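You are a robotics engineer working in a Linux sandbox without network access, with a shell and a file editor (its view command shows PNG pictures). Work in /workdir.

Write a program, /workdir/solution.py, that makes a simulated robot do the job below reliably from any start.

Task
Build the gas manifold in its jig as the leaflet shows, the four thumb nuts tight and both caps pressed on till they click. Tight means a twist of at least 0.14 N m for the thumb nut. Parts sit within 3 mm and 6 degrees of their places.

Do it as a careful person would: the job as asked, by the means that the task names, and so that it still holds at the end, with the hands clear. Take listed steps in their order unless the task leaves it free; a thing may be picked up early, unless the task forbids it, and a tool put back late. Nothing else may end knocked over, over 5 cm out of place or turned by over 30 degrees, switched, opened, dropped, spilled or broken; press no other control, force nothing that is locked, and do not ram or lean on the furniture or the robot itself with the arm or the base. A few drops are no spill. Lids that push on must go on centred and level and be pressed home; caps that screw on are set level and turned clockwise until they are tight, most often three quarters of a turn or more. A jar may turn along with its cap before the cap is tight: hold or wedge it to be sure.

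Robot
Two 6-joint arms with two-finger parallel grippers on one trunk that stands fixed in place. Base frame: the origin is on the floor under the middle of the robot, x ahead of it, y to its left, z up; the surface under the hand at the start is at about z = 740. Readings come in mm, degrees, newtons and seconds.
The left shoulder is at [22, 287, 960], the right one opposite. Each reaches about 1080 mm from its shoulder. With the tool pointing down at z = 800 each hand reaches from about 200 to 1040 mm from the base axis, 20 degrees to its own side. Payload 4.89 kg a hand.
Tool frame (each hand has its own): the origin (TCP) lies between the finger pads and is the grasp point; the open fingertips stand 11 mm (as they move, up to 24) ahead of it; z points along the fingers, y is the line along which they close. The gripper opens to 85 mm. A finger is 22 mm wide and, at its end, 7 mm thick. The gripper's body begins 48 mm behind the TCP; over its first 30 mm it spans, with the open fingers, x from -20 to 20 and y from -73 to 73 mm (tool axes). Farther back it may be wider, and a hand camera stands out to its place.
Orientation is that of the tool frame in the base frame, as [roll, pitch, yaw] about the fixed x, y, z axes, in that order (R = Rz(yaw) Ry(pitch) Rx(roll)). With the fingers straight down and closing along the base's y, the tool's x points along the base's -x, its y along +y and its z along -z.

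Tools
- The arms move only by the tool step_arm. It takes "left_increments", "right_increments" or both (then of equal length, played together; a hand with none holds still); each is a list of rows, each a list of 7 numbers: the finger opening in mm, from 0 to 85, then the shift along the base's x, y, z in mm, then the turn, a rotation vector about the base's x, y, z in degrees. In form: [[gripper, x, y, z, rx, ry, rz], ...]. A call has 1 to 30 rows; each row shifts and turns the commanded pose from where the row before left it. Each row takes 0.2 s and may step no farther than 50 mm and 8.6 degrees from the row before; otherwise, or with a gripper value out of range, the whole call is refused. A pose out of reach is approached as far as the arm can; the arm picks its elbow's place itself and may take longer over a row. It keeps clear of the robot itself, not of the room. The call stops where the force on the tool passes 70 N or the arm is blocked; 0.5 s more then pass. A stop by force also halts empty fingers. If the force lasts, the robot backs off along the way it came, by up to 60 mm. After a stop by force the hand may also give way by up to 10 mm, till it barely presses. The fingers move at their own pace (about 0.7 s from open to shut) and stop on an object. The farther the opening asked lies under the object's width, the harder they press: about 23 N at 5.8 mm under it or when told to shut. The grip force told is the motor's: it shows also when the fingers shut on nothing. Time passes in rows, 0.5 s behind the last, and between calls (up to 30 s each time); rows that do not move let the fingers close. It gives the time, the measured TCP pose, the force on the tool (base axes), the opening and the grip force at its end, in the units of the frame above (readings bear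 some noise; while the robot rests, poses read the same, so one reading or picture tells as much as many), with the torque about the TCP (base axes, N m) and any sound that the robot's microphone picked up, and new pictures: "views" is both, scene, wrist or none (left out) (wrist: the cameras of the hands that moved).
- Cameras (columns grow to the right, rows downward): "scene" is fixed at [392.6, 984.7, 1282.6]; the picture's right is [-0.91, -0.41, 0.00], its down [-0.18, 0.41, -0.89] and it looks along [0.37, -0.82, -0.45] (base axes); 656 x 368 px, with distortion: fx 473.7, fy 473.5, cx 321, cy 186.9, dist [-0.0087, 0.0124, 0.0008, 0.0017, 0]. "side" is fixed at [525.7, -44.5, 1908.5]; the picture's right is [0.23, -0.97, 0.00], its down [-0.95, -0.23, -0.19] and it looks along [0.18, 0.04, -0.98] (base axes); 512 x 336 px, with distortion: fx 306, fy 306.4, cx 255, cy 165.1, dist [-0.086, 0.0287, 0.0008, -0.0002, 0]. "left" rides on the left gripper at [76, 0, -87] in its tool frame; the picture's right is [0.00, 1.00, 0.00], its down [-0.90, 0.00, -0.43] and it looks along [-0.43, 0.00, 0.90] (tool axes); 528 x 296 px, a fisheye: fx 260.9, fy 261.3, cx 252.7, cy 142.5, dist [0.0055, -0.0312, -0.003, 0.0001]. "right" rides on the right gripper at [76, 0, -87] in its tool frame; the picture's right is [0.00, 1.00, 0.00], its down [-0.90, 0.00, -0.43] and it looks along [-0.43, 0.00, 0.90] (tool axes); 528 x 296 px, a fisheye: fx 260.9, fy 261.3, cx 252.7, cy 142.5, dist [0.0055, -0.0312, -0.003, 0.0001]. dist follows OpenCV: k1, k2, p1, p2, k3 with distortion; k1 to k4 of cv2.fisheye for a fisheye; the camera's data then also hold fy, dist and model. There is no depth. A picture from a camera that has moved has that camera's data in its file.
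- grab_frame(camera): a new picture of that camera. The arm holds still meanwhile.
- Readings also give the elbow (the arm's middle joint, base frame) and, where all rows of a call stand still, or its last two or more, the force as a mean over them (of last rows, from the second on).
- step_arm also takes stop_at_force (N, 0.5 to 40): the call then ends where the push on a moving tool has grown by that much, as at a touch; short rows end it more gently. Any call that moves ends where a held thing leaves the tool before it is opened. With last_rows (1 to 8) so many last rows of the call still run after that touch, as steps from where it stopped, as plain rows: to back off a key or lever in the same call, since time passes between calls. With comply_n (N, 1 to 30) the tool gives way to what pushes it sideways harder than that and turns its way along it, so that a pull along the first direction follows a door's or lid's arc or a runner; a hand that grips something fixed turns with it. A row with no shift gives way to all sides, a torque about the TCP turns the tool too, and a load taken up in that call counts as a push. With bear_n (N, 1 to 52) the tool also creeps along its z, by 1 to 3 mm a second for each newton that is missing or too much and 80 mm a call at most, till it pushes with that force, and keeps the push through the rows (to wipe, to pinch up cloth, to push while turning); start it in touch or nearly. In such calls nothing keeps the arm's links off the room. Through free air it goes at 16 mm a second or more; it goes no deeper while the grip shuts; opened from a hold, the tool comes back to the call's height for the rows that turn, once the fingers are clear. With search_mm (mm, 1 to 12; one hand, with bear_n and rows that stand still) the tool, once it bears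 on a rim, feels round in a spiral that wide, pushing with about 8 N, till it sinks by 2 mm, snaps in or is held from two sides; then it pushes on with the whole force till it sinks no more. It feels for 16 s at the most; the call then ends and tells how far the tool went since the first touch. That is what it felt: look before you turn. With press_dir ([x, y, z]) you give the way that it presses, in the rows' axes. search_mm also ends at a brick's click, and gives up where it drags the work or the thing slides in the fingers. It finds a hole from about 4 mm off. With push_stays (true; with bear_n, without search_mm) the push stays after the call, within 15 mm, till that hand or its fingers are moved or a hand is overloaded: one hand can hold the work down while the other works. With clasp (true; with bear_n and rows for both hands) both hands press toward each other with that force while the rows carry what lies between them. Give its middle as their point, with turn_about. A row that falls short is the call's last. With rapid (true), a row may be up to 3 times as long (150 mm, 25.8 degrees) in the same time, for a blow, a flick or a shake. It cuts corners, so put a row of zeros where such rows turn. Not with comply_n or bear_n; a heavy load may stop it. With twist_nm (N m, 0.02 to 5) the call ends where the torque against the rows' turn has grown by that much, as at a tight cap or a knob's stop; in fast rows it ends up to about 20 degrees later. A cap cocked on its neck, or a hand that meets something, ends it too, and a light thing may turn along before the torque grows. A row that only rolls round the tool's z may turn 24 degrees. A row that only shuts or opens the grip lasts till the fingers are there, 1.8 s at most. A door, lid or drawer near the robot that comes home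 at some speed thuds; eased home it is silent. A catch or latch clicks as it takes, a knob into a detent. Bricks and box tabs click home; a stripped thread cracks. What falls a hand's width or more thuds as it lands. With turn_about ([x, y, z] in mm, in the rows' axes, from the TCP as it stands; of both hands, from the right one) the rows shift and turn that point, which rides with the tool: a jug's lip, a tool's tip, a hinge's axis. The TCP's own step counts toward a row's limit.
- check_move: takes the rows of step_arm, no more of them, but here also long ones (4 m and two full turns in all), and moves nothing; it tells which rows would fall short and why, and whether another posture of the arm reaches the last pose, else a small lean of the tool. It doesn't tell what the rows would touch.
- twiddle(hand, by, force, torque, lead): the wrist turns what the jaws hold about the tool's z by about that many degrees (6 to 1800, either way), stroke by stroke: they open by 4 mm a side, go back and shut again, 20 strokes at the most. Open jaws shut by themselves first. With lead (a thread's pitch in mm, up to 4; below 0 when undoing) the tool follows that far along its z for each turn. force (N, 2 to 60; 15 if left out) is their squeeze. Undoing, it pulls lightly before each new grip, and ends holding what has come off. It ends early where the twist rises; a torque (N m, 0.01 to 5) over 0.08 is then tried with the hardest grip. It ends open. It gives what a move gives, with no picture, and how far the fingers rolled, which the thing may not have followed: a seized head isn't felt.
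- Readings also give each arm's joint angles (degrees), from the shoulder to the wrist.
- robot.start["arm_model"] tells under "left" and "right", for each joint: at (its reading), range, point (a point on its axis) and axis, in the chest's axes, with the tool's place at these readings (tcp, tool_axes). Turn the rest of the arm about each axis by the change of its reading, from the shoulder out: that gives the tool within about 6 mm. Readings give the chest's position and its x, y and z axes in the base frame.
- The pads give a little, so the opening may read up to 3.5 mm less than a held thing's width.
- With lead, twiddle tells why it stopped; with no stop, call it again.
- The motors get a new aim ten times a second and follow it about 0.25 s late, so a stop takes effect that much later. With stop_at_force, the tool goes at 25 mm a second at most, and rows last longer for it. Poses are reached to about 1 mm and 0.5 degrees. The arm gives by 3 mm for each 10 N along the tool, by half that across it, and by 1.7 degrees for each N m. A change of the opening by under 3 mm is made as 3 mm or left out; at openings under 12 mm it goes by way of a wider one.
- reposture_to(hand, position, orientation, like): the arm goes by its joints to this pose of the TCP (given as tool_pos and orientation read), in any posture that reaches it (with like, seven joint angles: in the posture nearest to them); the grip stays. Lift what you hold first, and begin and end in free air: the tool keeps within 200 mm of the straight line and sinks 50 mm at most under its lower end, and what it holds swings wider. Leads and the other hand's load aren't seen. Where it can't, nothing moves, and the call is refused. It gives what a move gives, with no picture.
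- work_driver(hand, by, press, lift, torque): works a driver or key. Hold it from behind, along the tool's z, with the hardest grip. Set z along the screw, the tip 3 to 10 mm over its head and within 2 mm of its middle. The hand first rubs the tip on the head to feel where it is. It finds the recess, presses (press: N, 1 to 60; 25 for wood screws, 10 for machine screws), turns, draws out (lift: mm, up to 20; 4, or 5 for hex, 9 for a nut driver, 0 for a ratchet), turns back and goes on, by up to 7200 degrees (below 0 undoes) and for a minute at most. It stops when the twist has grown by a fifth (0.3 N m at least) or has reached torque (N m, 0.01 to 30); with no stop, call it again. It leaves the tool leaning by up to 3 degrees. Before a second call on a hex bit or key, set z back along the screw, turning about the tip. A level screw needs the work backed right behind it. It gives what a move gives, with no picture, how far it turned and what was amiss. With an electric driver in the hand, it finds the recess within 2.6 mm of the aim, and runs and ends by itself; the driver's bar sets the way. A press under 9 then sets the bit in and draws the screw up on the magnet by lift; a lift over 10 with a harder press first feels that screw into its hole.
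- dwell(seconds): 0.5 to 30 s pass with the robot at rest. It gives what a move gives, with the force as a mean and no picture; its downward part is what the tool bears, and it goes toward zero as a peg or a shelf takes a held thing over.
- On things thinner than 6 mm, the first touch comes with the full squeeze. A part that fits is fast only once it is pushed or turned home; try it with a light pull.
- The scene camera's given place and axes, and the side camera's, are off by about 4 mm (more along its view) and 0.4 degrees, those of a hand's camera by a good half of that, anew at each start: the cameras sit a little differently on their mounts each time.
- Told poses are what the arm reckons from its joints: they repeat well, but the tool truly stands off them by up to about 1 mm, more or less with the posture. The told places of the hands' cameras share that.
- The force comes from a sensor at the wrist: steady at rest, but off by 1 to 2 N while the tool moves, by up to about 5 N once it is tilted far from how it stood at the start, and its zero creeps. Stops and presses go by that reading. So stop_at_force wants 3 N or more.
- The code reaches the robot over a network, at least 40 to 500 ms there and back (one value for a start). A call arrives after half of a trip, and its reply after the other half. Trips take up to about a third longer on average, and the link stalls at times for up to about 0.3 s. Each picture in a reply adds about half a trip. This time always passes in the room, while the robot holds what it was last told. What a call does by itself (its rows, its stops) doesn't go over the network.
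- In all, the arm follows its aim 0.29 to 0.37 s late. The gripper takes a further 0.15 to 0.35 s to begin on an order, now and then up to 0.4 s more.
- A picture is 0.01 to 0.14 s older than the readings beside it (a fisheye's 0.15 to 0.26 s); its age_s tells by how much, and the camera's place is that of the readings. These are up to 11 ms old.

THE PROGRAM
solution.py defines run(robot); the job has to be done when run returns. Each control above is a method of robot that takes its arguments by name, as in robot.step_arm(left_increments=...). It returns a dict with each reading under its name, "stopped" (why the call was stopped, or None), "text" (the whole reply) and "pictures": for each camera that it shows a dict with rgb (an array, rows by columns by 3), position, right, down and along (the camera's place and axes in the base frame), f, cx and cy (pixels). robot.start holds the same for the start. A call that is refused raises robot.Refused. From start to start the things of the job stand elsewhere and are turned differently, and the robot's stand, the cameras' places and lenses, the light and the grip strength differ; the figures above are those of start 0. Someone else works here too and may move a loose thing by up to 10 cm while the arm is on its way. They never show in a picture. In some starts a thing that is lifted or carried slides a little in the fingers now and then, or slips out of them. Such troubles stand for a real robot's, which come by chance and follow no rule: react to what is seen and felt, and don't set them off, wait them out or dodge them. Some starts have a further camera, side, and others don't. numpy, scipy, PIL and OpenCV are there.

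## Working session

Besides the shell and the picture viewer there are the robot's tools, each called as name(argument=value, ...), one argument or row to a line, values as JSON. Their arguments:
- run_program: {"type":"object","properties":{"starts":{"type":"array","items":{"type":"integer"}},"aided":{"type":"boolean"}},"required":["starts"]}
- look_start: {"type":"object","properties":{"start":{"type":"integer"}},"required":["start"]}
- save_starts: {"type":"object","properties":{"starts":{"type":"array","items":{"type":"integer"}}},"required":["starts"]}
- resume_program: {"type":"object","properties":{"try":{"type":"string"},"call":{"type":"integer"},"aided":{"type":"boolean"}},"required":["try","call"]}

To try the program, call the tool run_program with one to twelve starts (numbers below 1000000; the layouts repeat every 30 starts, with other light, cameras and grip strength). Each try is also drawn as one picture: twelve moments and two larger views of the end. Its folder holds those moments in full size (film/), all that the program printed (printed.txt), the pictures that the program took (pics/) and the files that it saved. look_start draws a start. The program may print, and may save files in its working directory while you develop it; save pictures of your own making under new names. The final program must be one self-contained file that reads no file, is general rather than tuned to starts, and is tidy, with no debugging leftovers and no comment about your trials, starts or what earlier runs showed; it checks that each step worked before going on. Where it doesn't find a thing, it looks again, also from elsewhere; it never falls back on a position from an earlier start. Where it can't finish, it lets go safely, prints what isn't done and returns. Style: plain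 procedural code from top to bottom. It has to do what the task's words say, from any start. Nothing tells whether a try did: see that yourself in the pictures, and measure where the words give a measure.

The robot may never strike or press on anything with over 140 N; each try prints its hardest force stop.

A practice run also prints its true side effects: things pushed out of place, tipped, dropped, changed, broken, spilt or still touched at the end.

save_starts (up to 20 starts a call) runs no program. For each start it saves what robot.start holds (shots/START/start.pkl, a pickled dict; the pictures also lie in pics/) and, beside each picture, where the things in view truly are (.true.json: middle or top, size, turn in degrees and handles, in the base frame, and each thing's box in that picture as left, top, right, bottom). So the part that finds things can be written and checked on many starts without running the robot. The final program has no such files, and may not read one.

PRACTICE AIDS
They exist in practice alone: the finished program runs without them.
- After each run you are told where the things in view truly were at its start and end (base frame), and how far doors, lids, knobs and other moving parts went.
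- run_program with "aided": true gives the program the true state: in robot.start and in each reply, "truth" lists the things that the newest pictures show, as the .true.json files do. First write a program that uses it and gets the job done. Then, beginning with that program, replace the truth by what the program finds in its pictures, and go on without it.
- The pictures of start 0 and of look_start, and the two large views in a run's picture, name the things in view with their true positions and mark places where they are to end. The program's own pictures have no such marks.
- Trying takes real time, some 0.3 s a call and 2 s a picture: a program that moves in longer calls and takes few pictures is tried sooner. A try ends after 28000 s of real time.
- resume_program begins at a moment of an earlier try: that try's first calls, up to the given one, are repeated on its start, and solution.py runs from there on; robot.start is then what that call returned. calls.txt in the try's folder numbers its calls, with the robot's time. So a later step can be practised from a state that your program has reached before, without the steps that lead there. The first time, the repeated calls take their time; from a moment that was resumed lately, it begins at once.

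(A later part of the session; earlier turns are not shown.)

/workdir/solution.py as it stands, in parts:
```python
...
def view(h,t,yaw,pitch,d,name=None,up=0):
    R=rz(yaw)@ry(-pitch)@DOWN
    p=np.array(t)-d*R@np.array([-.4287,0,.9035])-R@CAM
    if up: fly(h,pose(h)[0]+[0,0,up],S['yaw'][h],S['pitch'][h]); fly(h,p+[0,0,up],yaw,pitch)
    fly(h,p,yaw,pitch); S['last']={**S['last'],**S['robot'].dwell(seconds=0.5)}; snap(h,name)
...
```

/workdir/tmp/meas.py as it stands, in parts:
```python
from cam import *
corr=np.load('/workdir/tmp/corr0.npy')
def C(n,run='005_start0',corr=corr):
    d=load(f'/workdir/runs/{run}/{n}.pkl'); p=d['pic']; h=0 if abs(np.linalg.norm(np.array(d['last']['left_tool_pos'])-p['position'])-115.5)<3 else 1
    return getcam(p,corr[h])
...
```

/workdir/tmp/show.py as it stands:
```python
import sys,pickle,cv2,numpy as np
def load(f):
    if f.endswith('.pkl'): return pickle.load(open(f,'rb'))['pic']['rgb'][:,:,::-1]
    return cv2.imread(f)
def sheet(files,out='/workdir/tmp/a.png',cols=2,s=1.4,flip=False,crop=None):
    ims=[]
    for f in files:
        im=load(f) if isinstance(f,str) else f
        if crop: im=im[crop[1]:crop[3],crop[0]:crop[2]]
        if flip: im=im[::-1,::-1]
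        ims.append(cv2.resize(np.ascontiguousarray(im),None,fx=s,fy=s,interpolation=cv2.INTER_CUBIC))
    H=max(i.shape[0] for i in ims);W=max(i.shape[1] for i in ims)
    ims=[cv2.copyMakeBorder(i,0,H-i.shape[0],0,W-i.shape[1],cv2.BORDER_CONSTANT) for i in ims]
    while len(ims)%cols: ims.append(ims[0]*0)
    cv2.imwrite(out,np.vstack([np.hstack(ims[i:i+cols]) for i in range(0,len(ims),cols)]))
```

```bash
cd /workdir; cat > tmp/base.py <<'E'
import numpy as np, cv2, pickle, json, time
from scipy.spatial.transform import Rotation as Rot
S={}
DOWN=np.diag([-1.,1.,-1.]); UP=np.array([0,0,1.])
def rz(d): return Rot.from_euler('z',d,degrees=True).as_matrix()
def ry(d): return Rot.from_euler('y',d,degrees=True).as_matrix()
def rx(d): return Rot.from_euler('x',d,degrees=True).as_matrix()
def ori(yaw,pitch=0): return rz(yaw)@ry(-pitch)@DOWN
def tip(g): return np.interp(g,[0,10,20,30,40,60,85],[23.7,24,24.1,23.3,22.1,18.7,10.5])
def begin(robot):
    S['robot']=robot; S['last']=dict(robot.start); S['grip']={h:min(85,robot.start[h+'_opening']) for h in('left','right')}; S['n']=0
    S['cmd']={h:pose(h) for h in ('left','right')}
def pose(h):
    r=S['last']; return np.array(r[h+'_tool_pos'],float),Rot.from_euler('xyz',r[h+'_orientation'],degrees=True).as_matrix()
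def step(h,rows,**k):
    rows=np.array(rows,float)
    r=S['robot'].step_arm(**{h+'_increments':rows.tolist()},**k); S['last'].update(r); S['grip'][h]=rows[-1][0]
    p,R=S['cmd'][h]
    if r['stopped'] or 'bear_n' in k or 'comply_n' in k:
        d=rows[0,1:4]
        if 'stop_at_force' in k and 'bear_n' not in k and np.linalg.norm(d)>0: p=p+d*((pose(h)[0]-p)@d)/(d@d)
        else: p,R=pose(h)
    else:
        for w in rows: p=p+w[1:4]; R=Rot.from_rotvec(w[4:],degrees=True).as_matrix()@R
    S['cmd'][h]=p,R
    return r
def swing(R):
    z=R[:,2]; ax=np.cross(-UP,z); s=np.linalg.norm(ax); v=ax/(s+1e-12)*np.degrees(np.arctan2(s,-z[2]))
    Q=Rot.from_rotvec(-v,degrees=True).as_matrix()@R; return v,np.degrees(np.arctan2(-Q[0,1],Q[1,1]))
def goto(h,p=None,R=None,g=None,ds=45,da=7,**k):
    p0,R0=S['cmd'][h]; p=p0 if p is None else np.array(p,float); R=R0 if R is None else R; g=S['grip'][h] if g is None else g
    v0,y0=swing(R0); v1,y1=swing(R)
    n=int(max(1,np.ceil(np.linalg.norm(p-p0)/ds),np.ceil((np.linalg.norm(v1-v0)+abs(y1-y0))/da)))
    rows=[];Rp=R0
    for i in range(1,n+1):
        Q=Rot.from_rotvec(v0+(v1-v0)*i/n,degrees=True).as_matrix()@ori(y0+(y1-y0)*i/n)
        rows.append([g,*((p-p0)/n),*Rot.from_matrix(Q@Rp.T).as_rotvec(degrees=True)]); Rp=Q
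    for i in range(0,n,30):
        r=step(h,rows[i:i+30],**k)
        if r['stopped']: break
    return r
def by(h,d,**k): return goto(h,S['cmd'][h][0]+np.array(d,float),**k)
def grip(h,g): return step(h,[[g,0,0,0,0,0,0]])
def say(h,tag=''):
    r=S['last']; print(tag,'t',r['clock'],h[0],r[h+'_tool_pos'],'err',np.round(pose(h)[0]-S['cmd'][h][0],1),r[h+'_orientation'],'F',r[h+'_contact_force'],'T',r[h+'_torque'],'o',r[h+'_opening'],r[h+'_grasp_force'],(r.get('stopped') or '')[:40],[l for l in r['text'].split('\n') if not l.startswith(('left','right','chest','clock','stopped in'))])
def snap(c,name=None):
    r=S['robot'].grab_frame(camera=c); p=r['pictures'][c]
    S['n']+=1
    pickle.dump({'pic':p,'truth':r.get('truth'),'last':{k:v for k,v in S['last'].items() if k!='pictures'}},open(f"{name or 'snap%03d'%S['n']}.pkl",'wb'))
    return r
def tell(r,name):
    for t in r.get('truth') or []:
        if name in t['name']: print('   ',t['name'],t['centre'],t['yaw'],t['tilt'])
def dirv(a): return np.array([np.cos(np.radians(a)),np.sin(np.radians(a)),0])
JR=rz(0.25); JO=np.array([805.2,100.1,0])
def jig(x,y,z): return JO+JR@np.array([x,y,z])
E
cat tmp/base.py > solution.py; cat >> solution.py <<'E'
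def run(robot):
    begin(robot)
    h='left'
    for k,(x,y,a) in enumerate([(707,381,149),(834,422,-132),(890,501,97),(889,575,101)]):
        yaw=(a+90+180)%360-180
        c=np.array([x,y,0])+9*dirv(yaw)
        goto(h,c+[0,0,850],ori(yaw),44)
        if k==0: snap(h,'v0_hover')
        goto(h,c+[0,0,777],ds=25); say(h,'down')
        grip(h,0); say(h,'shut')
        by(h,[0,0,80],ds=25); say(h,'lift')
        T=jig(0,124-76*k,789)
        goto(h,T+[0,0,60],ori(.25)); goto(h,T+[0,0,11]); say(h,'over'); snap(h,f'v{k}_over')
        goto(h,T-[0,0,4],ds=1.5,stop_at_force=8); say(h,'in')
        grip(h,44); say(h,'open'); by(h,[0,0,60]); r=snap(h,f'v{k}_done')
    tell(r,'valve')
    goto(h,[600,450,950],ori(0))
    h='right'
    for k,g in ((3,0),(2,13),(1,12)):
        c=np.array([814.2,-165-40*k,0]); pit=0 if k>1 else 12; yaw=0 if k>1 else 35
        R=ori(yaw,pit)
        off=R[:,2]*20.5
        goto(h,c+[0,0,810]-off,R,24); snap(h,f's{k}_hover')
        goto(h,c+[0,0,764]-off,ds=20); say(h,'down')
        grip(h,g); say(h,'shut')
        by(h,[0,0,60],ds=15); say(h,'lift')
        T=jig(0,124-76*k,780)-off
        goto(h,T+[0,0,40]); goto(h,T+[0,0,14]); say(h,'over'); snap(h,f's{k}_over')
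        goto(h,T-[0,0,4],ds=1.5,stop_at_force=4); say(h,'in'); snap(h,f's{k}_in')
        grip(h,24); say(h,'open'); by(h,[0,0,40]); r=snap(h,f's{k}_done')
    tell(r,'seal')
E
```

```text
(no output)
```

run_program(
  starts=[0],
  aided=true,
)

```text
start 0: the program ran to its end; ended at 139 s after 85 calls; force stops 0; side effects: none; picture: runs/007_start0/film.png
truly, at the start (base frame, mm): manifold pipe middle [915.0, 134.0, 773.0], turned -91.0 degrees; stud valve middle [890.0, 501.0, 760.0], turned 97.0 degrees; pipe saddle middle [930.0, -370.0, 752.0], turned 107.0 degrees; stud valve middle [707.0, 381.0, 760.0], turned 149.0 degrees; pipe saddle middle [690.0, 65.0, 752.0], turned 52.0 degrees; stud valve middle [834.0, 422.0, 760.0], turned -132.0 degrees; spigot seal middle [814.0, -245.0, 764.0], turned -90.0 degrees; pipe saddle middle [948.0, -194.0, 752.0], turned 95.0 degrees; stud valve middle [889.0, 575.0, 760.0], turned 101.0 degrees; spigot seal middle [814.0, -285.0, 764.0], turned -90.0 degrees; pipe saddle middle [683.0, -322.0, 752.0], turned 62.0 degrees; thumb nut middle [1024.0, -151.0, 749.0], turned -48.0 degrees; thumb nut middle [1019.0, -24.0, 749.0], turned -29.0 degrees; thumb nut middle [661.0, -45.0, 749.0], turned 167.0 degrees; thumb nut middle [967.0, -264.0, 749.0], turned 38.0 degrees; inlet dust cap middle [686.0, 171.0, 749.0], turned 4.0 degrees
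truly, at the end (base frame, mm): manifold pipe middle [915.0, 134.0, 773.0], turned -91.0 degrees; stud valve middle [896.0, 483.0, 760.0], turned 107.0 degrees; spigot seal middle [814.0, -165.0, 764.0], turned -90.0 degrees; pipe saddle middle [930.0, -370.0, 752.0], turned 107.0 degrees; stud valve middle [797.0, 224.0, 772.0], turned -90.0 degrees; spigot seal middle [802.0, 147.0, 785.0], turned -50.0 degrees; pipe saddle middle [690.0, 65.0, 752.0], turned 52.0 degrees; stud valve middle [797.0, 150.0, 772.0], turned -90.0 degrees; spigot seal middle [805.0, 69.0, 757.0], turned 82.0 degrees; pipe saddle middle [948.0, -194.0, 752.0], turned 95.0 degrees; stud valve middle [953.0, 546.0, 760.0], turned 100.0 degrees; spigot seal middle [810.0, 1.0, 754.0], turned 53.0 degrees; pipe saddle middle [683.0, -322.0, 752.0], turned 62.0 degrees; thumb nut middle [1024.0, -151.0, 749.0], turned -48.0 degrees; thumb nut middle [1019.0, -24.0, 749.0], turned -29.0 degrees; thumb nut middle [661.0, -45.0, 749.0], turned 167.0 degrees
92.1 r [814.7, -285.4, 784.7] err [ 0.5 -0.4  0.2] [179.9, 0.0, 180.0] F [-0.3, 0.2, 0.0] T [-0.02, -0.05, 0.0] o 14.4 22.6  []
lift t 93.7 r [814.4, -285.2, 844.6] err [ 0.2 -0.2  0.1] [179.9, 0.0, 180.0] F [0.1, 0.1, -0.9] T [-0.02, 0.01, 0.0] o 14.4 22.5  []
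over t 98.7 r [806.6, -3.8, 814.6] err [0.9 0.1 0.1] [179.9, 0.0, 180.0] F [0.0, -0.3, -0.1] T [0.03, -0.02, 0.0] o 14.4 23.3  []
in t 102.1 r [806.7, -3.7, 796.3] err [ 1.   0.2 -0.2] [179.9, 0.0, 180.0] F [0.0, 0.0, 0.1] T [0.0, -0.01, 0.02] o 14.4 22.5  []
open t 103.7 r [806.6, -3.7, 796.3] err [ 0.9  0.2 -0.2] [179.9, 0.0, 180.0] F [0.1, 0.3, 0.3] T [-0.04, -0.01, 0.02] o 24.0 0.0  []
down t 110.4 r [814.2, -244.7, 784.1] err [ 0.   0.3 -0.4] [179.9, 0.0, 180.0] F [-0.2, 0.0, -0.2] T [-0.02, -0.02, 0.02] o 24.0 0.1  []
shut t 111.8 r [814.2, -244.7, 784.2] err [ 0.   0.3 -0.3] [179.9, 0.0, 180.0] F [0.1, 0.0, 0.2] T [-0.03, 0.01, 0.02] o 13.9 1.3  []
lift t 113.3 r [814.2, -244.8, 844.4] err [ 0.   0.2 -0.1] [179.9, 0.0, 180.0] F [-0.1, 0.1, -0.9] T [-0.06, -0.02, 0.0] o 13.9 2.4  []
over t 116.8 r [805.3, 71.6, 814.3] err [-0.  -0.5 -0.2] [179.9, -0.1, 180.0] F [-0.4, 0.4, -0.1] T [-0.07, -0.06, 0.01] o 13.9 1.4  []
in t 120.2 r [805.8, 71.7, 796.5] err [ 0.5 -0.4  0. ] [179.9, 0.0, 180.0] F [-0.1, -0.1, 0.4] T [-0.01, -0.03, 0.04] o 13.9 1.7  []
open t 121.8 r [805.8, 71.8, 796.5] err [ 0.5 -0.3  0. ] [179.9, 0.0, 180.0] F [0.1, 0.1, 0.3] T [-0.03, -0.01, 0.03] o 24.0 0.0  []
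down t 127.3 r [811.4, -207.1, 784.2] err [0.7 0.3 0.1] [-180.0, 12.0, -145.1] F [0.1, 0.1, 0.7] T [-0.07, 0.01, 0.0] o 23.5 0.1  []
shut t 128.7 r [811.4, -207.1, 784.2] err [0.7 0.3 0.1] [-180.0, 12.0, -145.1] F [-0.1, 0.4, 0.7] T [-0.1, -0.01, -0.02] o 13.9 3.7  []
lift t 130.3 r [811.0, -207.1, 844.0] err [ 0.3  0.3 -0.1] [-180.0, 12.0, -145.1] F [0.1, 0.2, -0.2] T [-0.06, -0.01, -0.02] o 13.9 4.1  []
over t 133.7 r [801.6, 145.6, 814.8] err [ 0.1 -0.1  0.7] [-180.0, 12.0, -145.1] F [-0.2, 0.0, 0.6] T [-0.05, -0.03, 0.03] o 13.2 2.1  []
in t 136.6 r [801.5, 145.6, 804.1] err [ 0.  -0.1  0. ] [-180.0, 12.0, -145.1] F [0.5, 0.4, 1.9] T [-0.11, 0.03, 0.02] o 12.7 1.8 stopped in row 10 (right hand): the forc []
open t 138.2 r [801.5, 145.7, 804.1] err [0. 0. 0.] [-180.0, 12.0, -145.1] F [0.1, 0.2, 0.8] T [-0.09, 0.02, 0.02] o 23.5 0.0  []
    spigot seal [814.0, -165.0, 764.0] -90.0 0
    spigot seal [802.0, 147.0, 785.0] -50.0 66
    spigot seal [805.0, 69.0, 757.0] 82.0 157
    spigot seal [810.0, 1.0, 754.0] 53.0 180
```

```bash
cd /workdir; cut -c1-260 runs/007_start0/printed.txt | head -24; cd tmp;  python3 -c "
from show import *
d='/workdir/runs/007_start0/%s.pkl'
sheet([d%n for n in ['v0_over','v3_done','s3_hover','s3_over','s3_in','s3_done','s2_over','s2_in','s2_done','s1_over','s1_in','s1_done']],'a.png',3,2.4,True,(153,100,353,250))
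"
```

```text
down t 5.9 l [702.5, 372.9, 777.6] err [ 0.1 -0.4  0.6] [-180.0, -0.1, 59.0] F [0.2, 0.1, 0.5] T [-0.02, 0.02, -0.01] o 44.4 0.0  []
shut t 8.0 l [702.4, 373.0, 777.5] err [ 0.  -0.3  0.5] [-180.0, -0.1, 59.0] F [0.2, 0.1, 0.2] T [0.0, 0.0, -0.02] o 24.0 23.0  []
lift t 9.6 l [702.1, 372.8, 857.9] err [-0.3 -0.5  0.9] [-180.0, -0.1, 59.0] F [0.6, -0.4, -1.3] T [0.07, 0.08, -0.01] o 24.0 22.5  []
over t 15.2 l [804.5, 222.9, 801.5] err [-0.2 -1.2  1.5] [-179.9, 0.1, -179.9] F [0.0, -0.1, -0.4] T [0.01, 0.0, 0.0] o 24.0 22.8  []
in t 18.2 l [805.5, 224.4, 791.9] err [0.8 0.3 0. ] [-179.9, 0.1, 180.0] F [0.8, 0.8, 0.5] T [0.0, -0.04, 0.0] o 24.0 23.0 stopped in row 10 (left hand): the force []
open t 20.0 l [804.8, 223.0, 792.1] err [ 0.1 -1.1  0.2] [-179.9, 0.1, 180.0] F [-0.2, 0.5, -0.1] T [-0.07, -0.03, 0.01] o 44.4 0.0  []
down t 25.1 l [840.9, 415.5, 776.7] err [ 0.2 -0.5 -0.3] [179.9, 0.1, 138.1] F [0.0, -0.3, -0.4] T [0.06, 0.0, 0.02] o 44.4 0.0  []
shut t 27.1 l [840.8, 415.5, 776.7] err [ 0.1 -0.5 -0.3] [179.8, 0.2, 138.2] F [-0.7, 0.3, 0.0] T [-0.05, -0.12, 0.0] o 24.0 23.4  []
lift t 28.7 l [840.2, 415.4, 857.0] err [-0.5 -0.6  0. ] [179.8, 0.1, 138.2] F [-0.3, 0.0, -1.0] T [0.01, -0.04, -0.02] o 24.0 22.6  []
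over t 32.2 l [805.1, 147.1, 800.4] err [ 0.1 -1.   0.4] [-179.9, 0.0, -179.7] F [-0.2, 0.5, -0.4] T [-0.06, -0.03, 0.01] o 24.0 22.9  []
in t 35.0 l [805.8, 148.8, 792.2] err [0.8 0.7 0. ] [179.6, 0.1, -179.7] F [1.2, 2.7, 0.8] T [0.15, -0.03, -0.05] o 24.0 23.3 stopped in row 10 (left hand): the force []
open t 36.4 l [805.2, 147.4, 792.3] err [ 0.2 -0.7  0.1] [-180.0, -0.1, -179.8] F [-0.3, -0.4, 0.1] T [0.07, -0.06, 0.0] o 44.4 0.0  []
down t 44.8 l [875.1, 477.5, 776.8] err [ -6.  -22.4  -0.2] [-179.2, 0.3, 18.1] F [-0.5, 0.5, 2.5] T [0.0, 0.07, -0.01] o 48.7 1.3  []
shut t 46.8 l [876.1, 477.0, 780.2] err [ -5.  -22.9   3.2] [-179.9, -0.2, 18.1] F [-2.1, 0.5, 7.5] T [-0.01, 0.1, -0.01] o 35.5 13.8  []
lift t 48.1 l [875.5, 477.1, 836.8] err [0. 0. 0.] [-180.0, -0.3, 18.1] F [0.0, 0.1, -0.6] T [-0.01, 0.02, -0.01] o 0.0 16.7 stopped in row 4 (left hand): the held t []
over t 55.0 l [805.2, 71.9, 800.0] err [-0.1 -0.2  0. ] [-180.0, -0.3, -179.7] F [-0.2, 0.3, 0.3] T [-0.03, -0.02, 0.0] o 0.0 17.2  []
in t 57.9 l [806.0, 71.4, 785.3] err [ 0.7 -0.7  0.3] [-179.9, -0.2, -179.7] F [0.1, -0.3, 0.5] T [0.04, 0.01, 0.01] o 0.0 17.7  []
open t 59.5 l [806.0, 71.4, 785.3] err [ 0.7 -0.7  0.3] [-179.9, -0.2, -179.7] F [0.5, -0.1, 0.1] T [0.02, 0.06, 0.0] o 43.7 0.0  []
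down t 67.8 l [876.9, 539.5, 776.8] err [ -3.3 -33.8  -0.2] [-179.6, -0.2, 22.2] F [-0.4, 0.3, 0.4] T [-0.02, -0.07, -0.01] o 43.7 0.0  []
shut t 70.1 l [876.8, 539.6, 776.3] err [ -3.4 -33.7  -0.7] [-179.6, -0.2, 22.2] F [-0.5, 0.2, 0.9] T [-0.02, -0.08, 0.01] o 0.0 16.7  []
lift t 71.7 l [876.9, 539.6, 856.2] err [ -3.3 -33.7  -0.8] [-179.6, -0.3, 22.2] F [0.0, -0.1, 0.2] T [0.02, 0.0, -0.02] o 0.0 17.3  []
over t 78.7 l [801.3, -37.8, 800.1] err [ -4.4 -33.9   0.1] [-180.0, -0.2, -168.5] F [-0.1, 0.4, 0.9] T [-0.04, -0.01, 0.0] o 0.0 17.2  []
in t 80.9 l [801.4, -38.0, 797.3] err [ -4.3 -34.1   0. ] [-179.9, -0.1, -168.5] F [0.0, 0.1, 1.8] T [-0.01, -0.01, 0.01] o 0.0 17.4 stopped in row 7 (left hand): the force  []
open t 82.5 l [801.5, -37.6, 796.6] err [ -4.2 -33.7  -0.7] [-179.9, -0.1, -168.5] F [0.0, 0.1, 1.2] T [0.01, 0.0, 0.0] o 43.9 0.0  []
```

View /workdir/tmp/a.png

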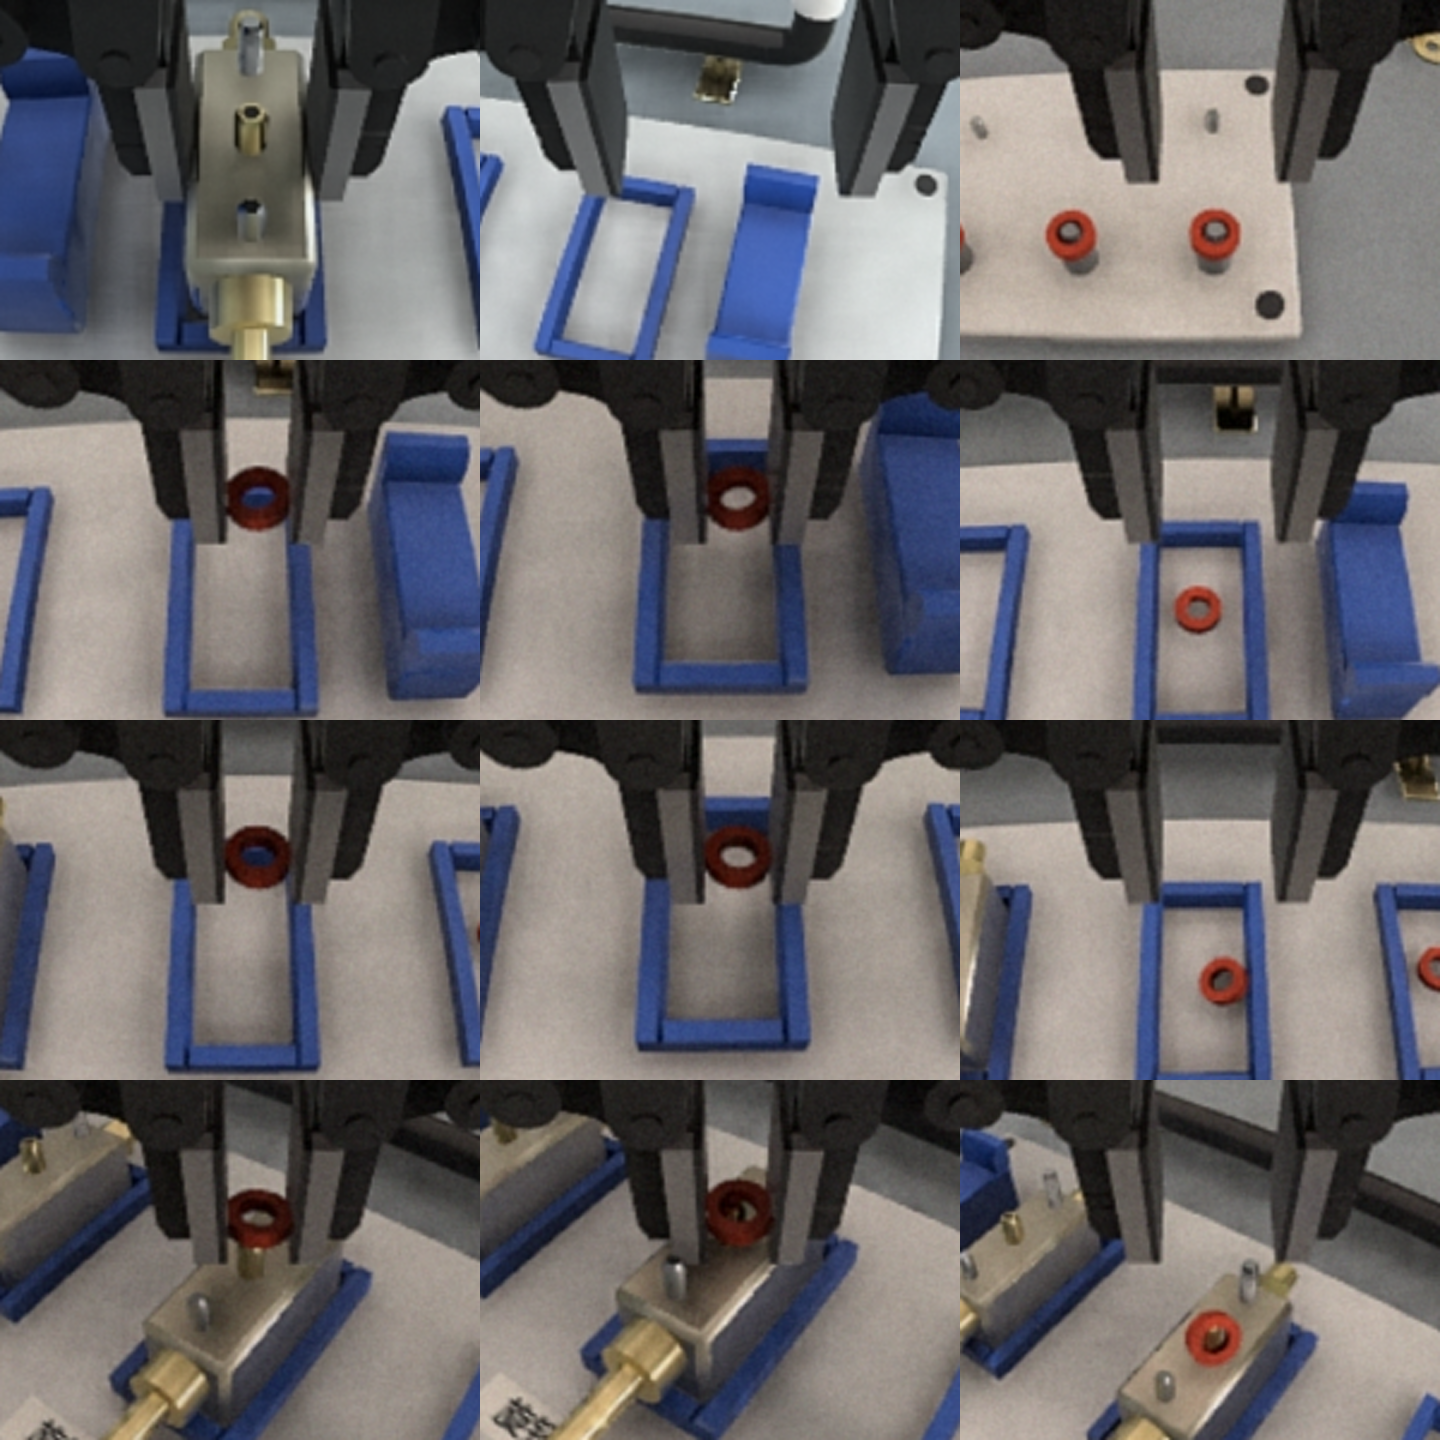

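```bash
mkdir -p /workdir/src; cd /workdir/src; cat > a_geom.py <<'E'
import cv2
import numpy as np
from scipy import ndimage
from scipy.spatial.transform import Rotation

UP = np.array([0.0, 0.0, 1.0])
HANDS = ("left", "right")


# ---------------------------------------------------------------- poses

def turn(vector):
    """Rotation matrix of a rotation vector in degrees."""
    return cv2.Rodrigues(np.radians(np.asarray(vector, float)))[0]


def turn_vector(matrix):
    return Rotation.from_matrix(matrix).as_rotvec(degrees=True)


def pose(position=(0, 0, 0), rotation=None):
    result = np.eye(4)
    result[:3, 3] = position
    if rotation is not None:
        result[:3, :3] = rotation
    return result


def yawed(degrees, position=(0, 0, 0)):
    return pose(position, turn([0, 0, degrees]))


def inverse(p):
    return pose(-p[:3, :3].T @ p[:3, 3], p[:3, :3].T)


def apply(p, points):
    return np.asarray(points, float) @ p[:3, :3].T + p[:3, 3]


def shifted(p, shift):
    return pose(p[:3, 3] + shift, p[:3, :3])


def unit(v):
    return v / (np.linalg.norm(v, axis=-1, keepdims=True) + 1e-12)


def angle(a, b):
    return np.degrees(np.arccos(np.clip(unit(a) @ unit(b), -1, 1)))


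def distance(a, b):
    return float(np.linalg.norm(np.subtract(a, b)))


# ---------------------------------------------------------------- shapes

def solid(low, high):
    """Convex body between two matching polygons."""
    return np.array([low, high], float)


def extrude(outline, axis, start, end):
    return solid(np.insert(np.array(outline, float), axis, start, 1),
                 np.insert(np.array(outline, float), axis, end, 1))


def box(x, y, z):
    return extrude([(x[0], y[0]), (x[1], y[0]), (x[1], y[1]), (x[0], y[1])], 2, *z)


def circle(centre, radius, sides=20):
    a = 2 * np.pi * (np.arange(sides) + 0.5) / sides
    return np.array(centre, float) + radius * np.c_[np.cos(a), np.sin(a)]


def rod(axis, centre, start, end, radius, end_radius=None, sides=20):
    """Cylinder or cone along a coordinate axis."""
    return solid(np.insert(circle(centre, radius, sides), axis, start, 1),
                 np.insert(circle(centre, end_radius or radius, sides), axis, end, 1))


def samples_along(length):
    return max(1, int(round(length / 2.0)))


def shape(solids, rings=()):
    """Edge samples and face planes of a set of convex bodies.

    rings are holes or marks on level faces: (x, y, z, radius, +1 if facing up else -1).
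    """
    rows, planes, starts = [], [], []
    for low, high in solids:
        n = len(low)
        after = (np.arange(n) + 1) % n
        cap = np.cross(low[1] - low[0], low[2] - low[1])
        lid = np.cross(high[1] - high[0], high[2] - high[1])
        normals = unit(np.vstack([np.cross(low[after] - low, high - low), cap, lid]))
        on_face = np.vstack([low, low[0], high[0]])
        middle = (low.mean(0) + high.mean(0)) / 2
        normals *= np.sign(((on_face - middle) * normals).sum(1))[:, None]
        starts.append(len(planes))
        planes += list(np.c_[normals, (normals * on_face).sum(1)])
        for i in range(n):
            for a, b, other in ((low[i], low[after[i]], n), (high[i], high[after[i]], n + 1),
                                (low[i], high[i], (i - 1) % n)):
                count = samples_along(distance(a, b))
                sharp = normals[i] @ normals[other] < 0.6
                rows += [np.r_[a + (b - a) * (k + 0.5) / count, unit(b - a), normals[i], normals[other], sharp]
                         for k in range(count)]
    for x, y, z, radius, side in rings:
        for u, v in circle((0, 0), 1.0):
            rows.append(np.r_[x + radius * u, y + radius * v, z, -v, u, 0, side * UP, side * UP, 1])
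    rows = np.array(rows)
    return {"solids": solids, "corners": np.vstack([s.reshape(-1, 3) for s in solids]),
            "planes": np.array(planes), "starts": np.array(starts), "points": rows[:, :3],
            "along": rows[:, 3:6], "face1": rows[:, 6:9], "face2": rows[:, 9:12], "sharp": rows[:, 12] > 0}


def hidden(body, points, eye):
    """Which points the body hides from the eye (all in the body's frame)."""
    normals, offsets = body["planes"][:, :3], body["planes"][:, 3] - 0.15
    height = points @ normals.T - offsets
    rate = unit(eye - points) @ normals.T
    rate[np.abs(rate) < 1e-9] = 1e-9
    crossing = -height / rate
    enter = np.maximum.reduceat(np.where(rate < 0, crossing, 0), body["starts"], 1)
    leave = np.minimum.reduceat(np.where(rate > 0, crossing, 1e6), body["starts"], 1)
    return (np.maximum(enter, 0) < leave).any(1)


def visible_edges(body, where, eye, blockers=()):
    """Indices of the body's edge samples that show from the eye."""
    local = apply(inverse(where), eye)
    towards = local - body["points"]
    front1 = (towards * body["face1"]).sum(1) > 0
    front2 = (towards * body["face2"]).sum(1) > 0
    index = np.flatnonzero((front1 != front2) | (front1 & body["sharp"]))
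    index = index[~hidden(body, body["points"][index], local)]
    for other, its_pose in blockers:
        back = inverse(its_pose)
        index = index[~hidden(other, apply(back @ where, body["points"][index]), apply(back, eye))]
    return index


# ---------------------------------------------------------------- cameras

def project(view, points):
    q = (np.asarray(points, float) - view["pose"][:3, 3]) @ view["pose"][:3, :3]
    radius = np.hypot(q[..., 0], q[..., 1]) + 1e-9
    theta = np.arctan2(radius, q[..., 2])
    bent = theta * np.polyval(view["bend"], np.minimum(theta, 1.4) ** 2)
    return q[..., :2] * (bent / radius)[..., None] * view["focal"] + view["centre"]


def rays(view, pixels):
    m = (np.asarray(pixels, float) - view["centre"]) / view["focal"]
    bent = np.hypot(m[..., 0], m[..., 1]) + 1e-9
    theta = bent
    for _ in range(8):
        theta = bent / np.polyval(view["bend"], np.minimum(theta, 1.4) ** 2)
    local = np.concatenate([m * (np.sin(theta) / bent)[..., None], np.cos(theta)[..., None]], -1)
    return local @ view["pose"][:3, :3].T


def at_height(view, pixels, z):
    """The points at height z that these pixels show."""
    d = rays(view, pixels)
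    eye = view["pose"][:3, 3]
    return eye + d * ((z - eye[2]) / np.minimum(d[..., 2], -0.05))[..., None]


def pick_pixels(image, pixels):
    pixels = pixels.astype(np.float32)
    return cv2.remap(image, pixels[..., 0], pixels[..., 1], cv2.INTER_LINEAR)
E
cd ../tmp; cat > fitdev.py <<'E'
import sys; sys.path.insert(0,'/workdir/src')
import a_geom as G
from a_geom import *
import pickle
from scipy.optimize import least_squares
np.set_printoptions(precision=2,suppress=True,linewidth=170)
corr=np.load('/workdir/tmp/corr0.npy')
def V(n,run='005_start0',corr=corr):
    d=pickle.load(open(f'/workdir/runs/{run}/{n}.pkl','rb')); p=d['pic']; L=d['last']
    h=0 if abs(np.linalg.norm(np.array(L['left_tool_pos'])-p['position'])-115.5)<3 else 1
    C=np.array([p['right'],p['down'],p['along']]).T; u,_,v=np.linalg.svd(C)
    T=pose(p['position'],u@v)@pose(corr[h][:3],turn(corr[h][3:]))
    H=HANDS[h]
    tool=pose(L[H+'_tool_pos'],Rotation.from_euler('xyz',L[H+'_orientation'],degrees=True).as_matrix())
    return dict(pose=T,bend=np.r_[p['dist'][::-1],1],focal=np.array([p['f'],p['fy']]),centre=np.array([p['cx'],p['cy']]),rgb=p['rgb'],img=cv2.GaussianBlur(p['rgb'].astype(np.float32),(0,0),.6),tool=tool,opening=L[H+'_opening'])
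def tip(g): return np.interp(g,[0,10,20,30,40,60,85],[23.7,24,24.1,23.3,22.1,18.7,10.5])
def fingers(g):
    t=tip(g)+1
    return shape([extrude([(s*g/2,t),(s*(g/2+10),t),(s*(g/2+60),t-60),(s*(g/2+60),t-100),(s*g/2,t-100)],0,-13,13) for s in(-1,1)])
def measure(v,body,T,reach,block=()):
    idx=visible_edges(body,T,v['pose'][:3,3],block)
    P=apply(T,body['points'][idx]); uv=project(v,P); t=unit(project(v,P+.1*body['along'][idx]@T[:3,:3].T)-uv); n=np.c_[-t[:,1],t[:,0]]
    ok=(uv[:,0]>20)&(uv[:,0]<508)&(uv[:,1]>5)&(uv[:,1]<290)
    idx,uv,t,n=idx[ok],uv[ok],t[ok],n[ok]
    if not len(idx): return idx,uv,n,np.zeros(0),uv
    s=np.arange(-reach-1,reach+1.01,.5)
    prof=sum(pick_pixels(v['img'],uv[:,None]+s[None,:,None]*n[:,None]+k*t[:,None]) for k in(-1,0,1))/3
    g=np.linalg.norm(prof[:,2:]-prof[:,:-2],axis=2); s=s[1:-1]
    peak=(g[:,1:-1]>=g[:,2:])&(g[:,1:-1]>g[:,:-2])
    sc=peak*np.minimum(g[:,1:-1],40+.1*g[:,1:-1])*np.exp(-.5*(s[1:-1]/reach*1.3)**2); k=sc.argmax(1)+1; i=np.arange(len(k))
    a,b,c=g[i,k-1],g[i,k],g[i,k+1]; off=s[k]+.25*(a-c)/np.minimum(a-2*b+c,-1e-6)
    w=np.clip((b-6)/20,0,1)*(sc.max(1)>0)
    return idx,uv+np.clip(off,-reach,reach)[:,None]*n,n,w,uv
def draw(v,body,T,s=3,crop=None,block=(),pad=15):
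    idx=visible_edges(body,T,v['pose'][:3,3],block); uv=project(v,apply(T,body['points'][idx]))
    im=cv2.resize(v['rgb'][:,:,::-1].copy(),None,fx=s,fy=s,interpolation=cv2.INTER_CUBIC)
    for u in uv: cv2.circle(im,tuple(np.round((u+.5)*s-.5).astype(int)),1,(0,0,255),-1)
    lo=np.maximum(uv.min(0)-pad,0).astype(int)*s; hi=(uv.max(0)+pad).astype(int)*s
    return im[lo[1]:hi[1],lo[0]:hi[0]][::-1,::-1]
def fitdims(make,dims,views,poses,which,free,sig=1.5,slack=.25,reaches=(4,3,2,1.5,1.2,1.2),tool=False):
    "which[i]: pose index of view i; free: dofs of the poses; each view has own small shift"
    keys=list(dims); d0=np.array([dims[k] for k in keys],float); counts=[]
    def rec(l): counts.append(max(1,int(round(l/1.5)))); return counts[-1]
    G.samples_along=rec; make(dims)
    def mk(d):
        it=iter(counts); G.samples_along=lambda l:next(it); return make(dict(zip(keys,d)))
    d=d0.copy(); q=np.zeros((len(poses),6)); sh=np.zeros((len(views),3)); nd=len(d)
    def Ts(q,sh): return [shifted(pose(poses[w][:3,3]+q[w,:3],turn(q[w,3:])@poses[w][:3,:3]),sh[i]) for i,w in enumerate(which)]
    for reach in reaches:
        body=mk(d); T=Ts(q,sh); G.samples_along=lambda l:1
        M=[measure(v,body,t,reach,[] if tool else [(fingers(v['opening']),v['tool'])]) for v,t in zip(views,T)]
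        dP=np.array([(mk(d+.01*e)['points']-body['points'])/.01 for e in np.eye(nd)]).reshape(nd,-1,3)
        def un(x):
            qq=np.zeros_like(q); qq[:,free]=x[nd:nd+len(poses)*len(free)].reshape(len(poses),-1); return x[:nd],qq,x[nd+len(poses)*len(free):].reshape(-1,3)
        def res(x):
            dd,qq,ss=un(x); P=body['points']+np.tensordot(dd-d,dP,1)
            r=[((project(v,apply(t,P[m[0]]))-m[1])*m[2]).sum(1)*m[3] for v,t,m in zip(views,Ts(qq,ss),M)]
            return np.concatenate(r+[(dd-d0)/sig*.5,np.repeat(ss.ravel()/slack*.3,10)])
        s=least_squares(res,np.r_[d,q[:,free].ravel(),sh.ravel()],loss='cauchy',f_scale=.25*reach); d,q,sh=un(s.x)
    print('med',np.median(abs(s.fun)),'n',len(s.fun)); print({k:round(float(x),2) for k,x in zip(keys,d)}); print('shift',sh.ravel())
    for t in Ts(q,sh*0)[:1]: print(t[:3,3],turn_vector(t[:3,:3]))
    b=mk(d); G.samples_along=lambda l:1
    return b,Ts(q,sh)
E
cat > fitjig.py <<'E'
from fitdev import *
from show import sheet
def jig(d):
    H=d['H']; S=[box((-d['px'],d['px']),(-d['py'],d['py']),(0,H))]; x0=d['x0']
    for k in range(4):
        y=d['y0']-k*d['pitch']; a,b,w,h,c,e=d['a'],d['b'],d['w'],H+d['h'],d['c'],d['e']
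        for s in(-1,1):
            S.append(extrude([(y+s*b,H),(y+s*(b+w),H),(y+s*(b+w),h),(y+s*(b+c),h),(y+s*b,h-e)],0,x0-a-w,x0+a+w))
            S.append(extrude([(x0+s*a,H),(x0+s*(a+w),H),(x0+s*(a+w),h),(x0+s*(a+c),h),(x0+s*a,h-e)],1,y-b,y+b))
    for y in(d['r1'],d['r2']):
        S.append(box((x0-d['rx'],x0+d['rx']),(y-d['ry'],y+d['ry']),(H,d['rz'])))
        for s in(-1,1): S.append(extrude([(x0+s*d['ri'],d['rz']),(x0+s*d['rx'],d['rz']),(x0+s*d['rx'],d['rt']),(x0+s*(d['ri']+d['rc']),d['rt']),(x0+s*d['ri'],d['rt']-d['re'])],1,y-d['ry'],y+d['ry']))
    S.append(extrude([(d['s0'],H),(d['s1'],H),(d['s1'],d['st']),(d['s0']+d['sc'],d['st']),(d['s0'],d['st']-d['se'])],0,x0-d['sx'],x0+d['sx']))
    return shape(S,[(i*d['hx'],j*d['hy'],d['hz'],d['hr'],1) for i in(-1,1) for j in(-1,1)])
d=dict(H=12,px=65,py=208,x0=0,y0=124.5,pitch=75,a=27.5,b=12.5,w=6,h=7.5,c=2,e=4,r1=172,r2=-148,rx=30,ry=11,rz=33.5,ri=23,rt=47,rc=3,re=5,s0=193.5,s1=204,st=63,sc=5,se=10,sx=10,hx=57,hy=200,hz=13,hr=4)
names=['calL%d'%y for y in(-100,0,100,150)]+['calLt90_30','calLt0_30','calLt-90_30','jig-90_0','jig0_0','jig0_40','jig90_40','calR0','calR50','calR-100','calRt90_30']
views=[V(n) for n in names]+[V('snap%03d'%i,'004_start0') for i in(9,10)]
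b,T=fitdims(jig,d,views,[yawed(.25,(805.2,100.1,740))],[0]*len(views),[0,1,5],reaches=(3,2,1.5,1.2,1.2))
sheet([draw(views[i],b,T[i],2) for i in(8,10,16)],'a.png',2,.9)
E
time python3 fitjig.py
```

```text
med 0.15119926373913953 n 40873
{'H': 12.85, 'px': 64.73, 'py': 209.12, 'x0': 0.05, 'y0': 124.94, 'pitch': 74.96, 'a': 27.59, 'b': 12.6, 'w': 5.99, 'h': 6.81, 'c': 1.42, 'e': 2.4, 'r1': 172.05, 'r2': -147.9, 'rx': 29.82, 'ry': 10.8, 'rz': 34.12, 'ri': 22.88, 'rt': 45.65, 'rc': 2.75, 're': 4.41, 's0': 193.83, 's1': 204.04, 'st': 59.72, 'sc': 3.84, 'se': 5.64, 'sx': 11.99, 'hx': 57.04, 'hy': 200.98, 'hz': 13.24, 'hr': 4.36}
shift [-0.1   0.17  0.   -0.22 -0.15 -0.13  0.03  0.07  0.05  0.11  0.    0.54  0.47  0.04  0.22 -0.2  -0.03 -0.07 -0.28 -0.03  0.05 -0.07 -0.08  0.15  0.02 -0.19 -0.1   0.1
 -0.33 -0.2   0.01 -0.06  0.15  1.61  0.79  0.28  1.51  0.09  0.88  2.56  1.16  0.13  2.55  0.11  0.18 -0.09  0.86 -0.64  0.27 -1.48  0.1 ]
[804.06  99.5  740.  ] [ 0.    0.   -0.09]
real	0m39.362s
user	1m3.624s
sys	0m0.951s
```

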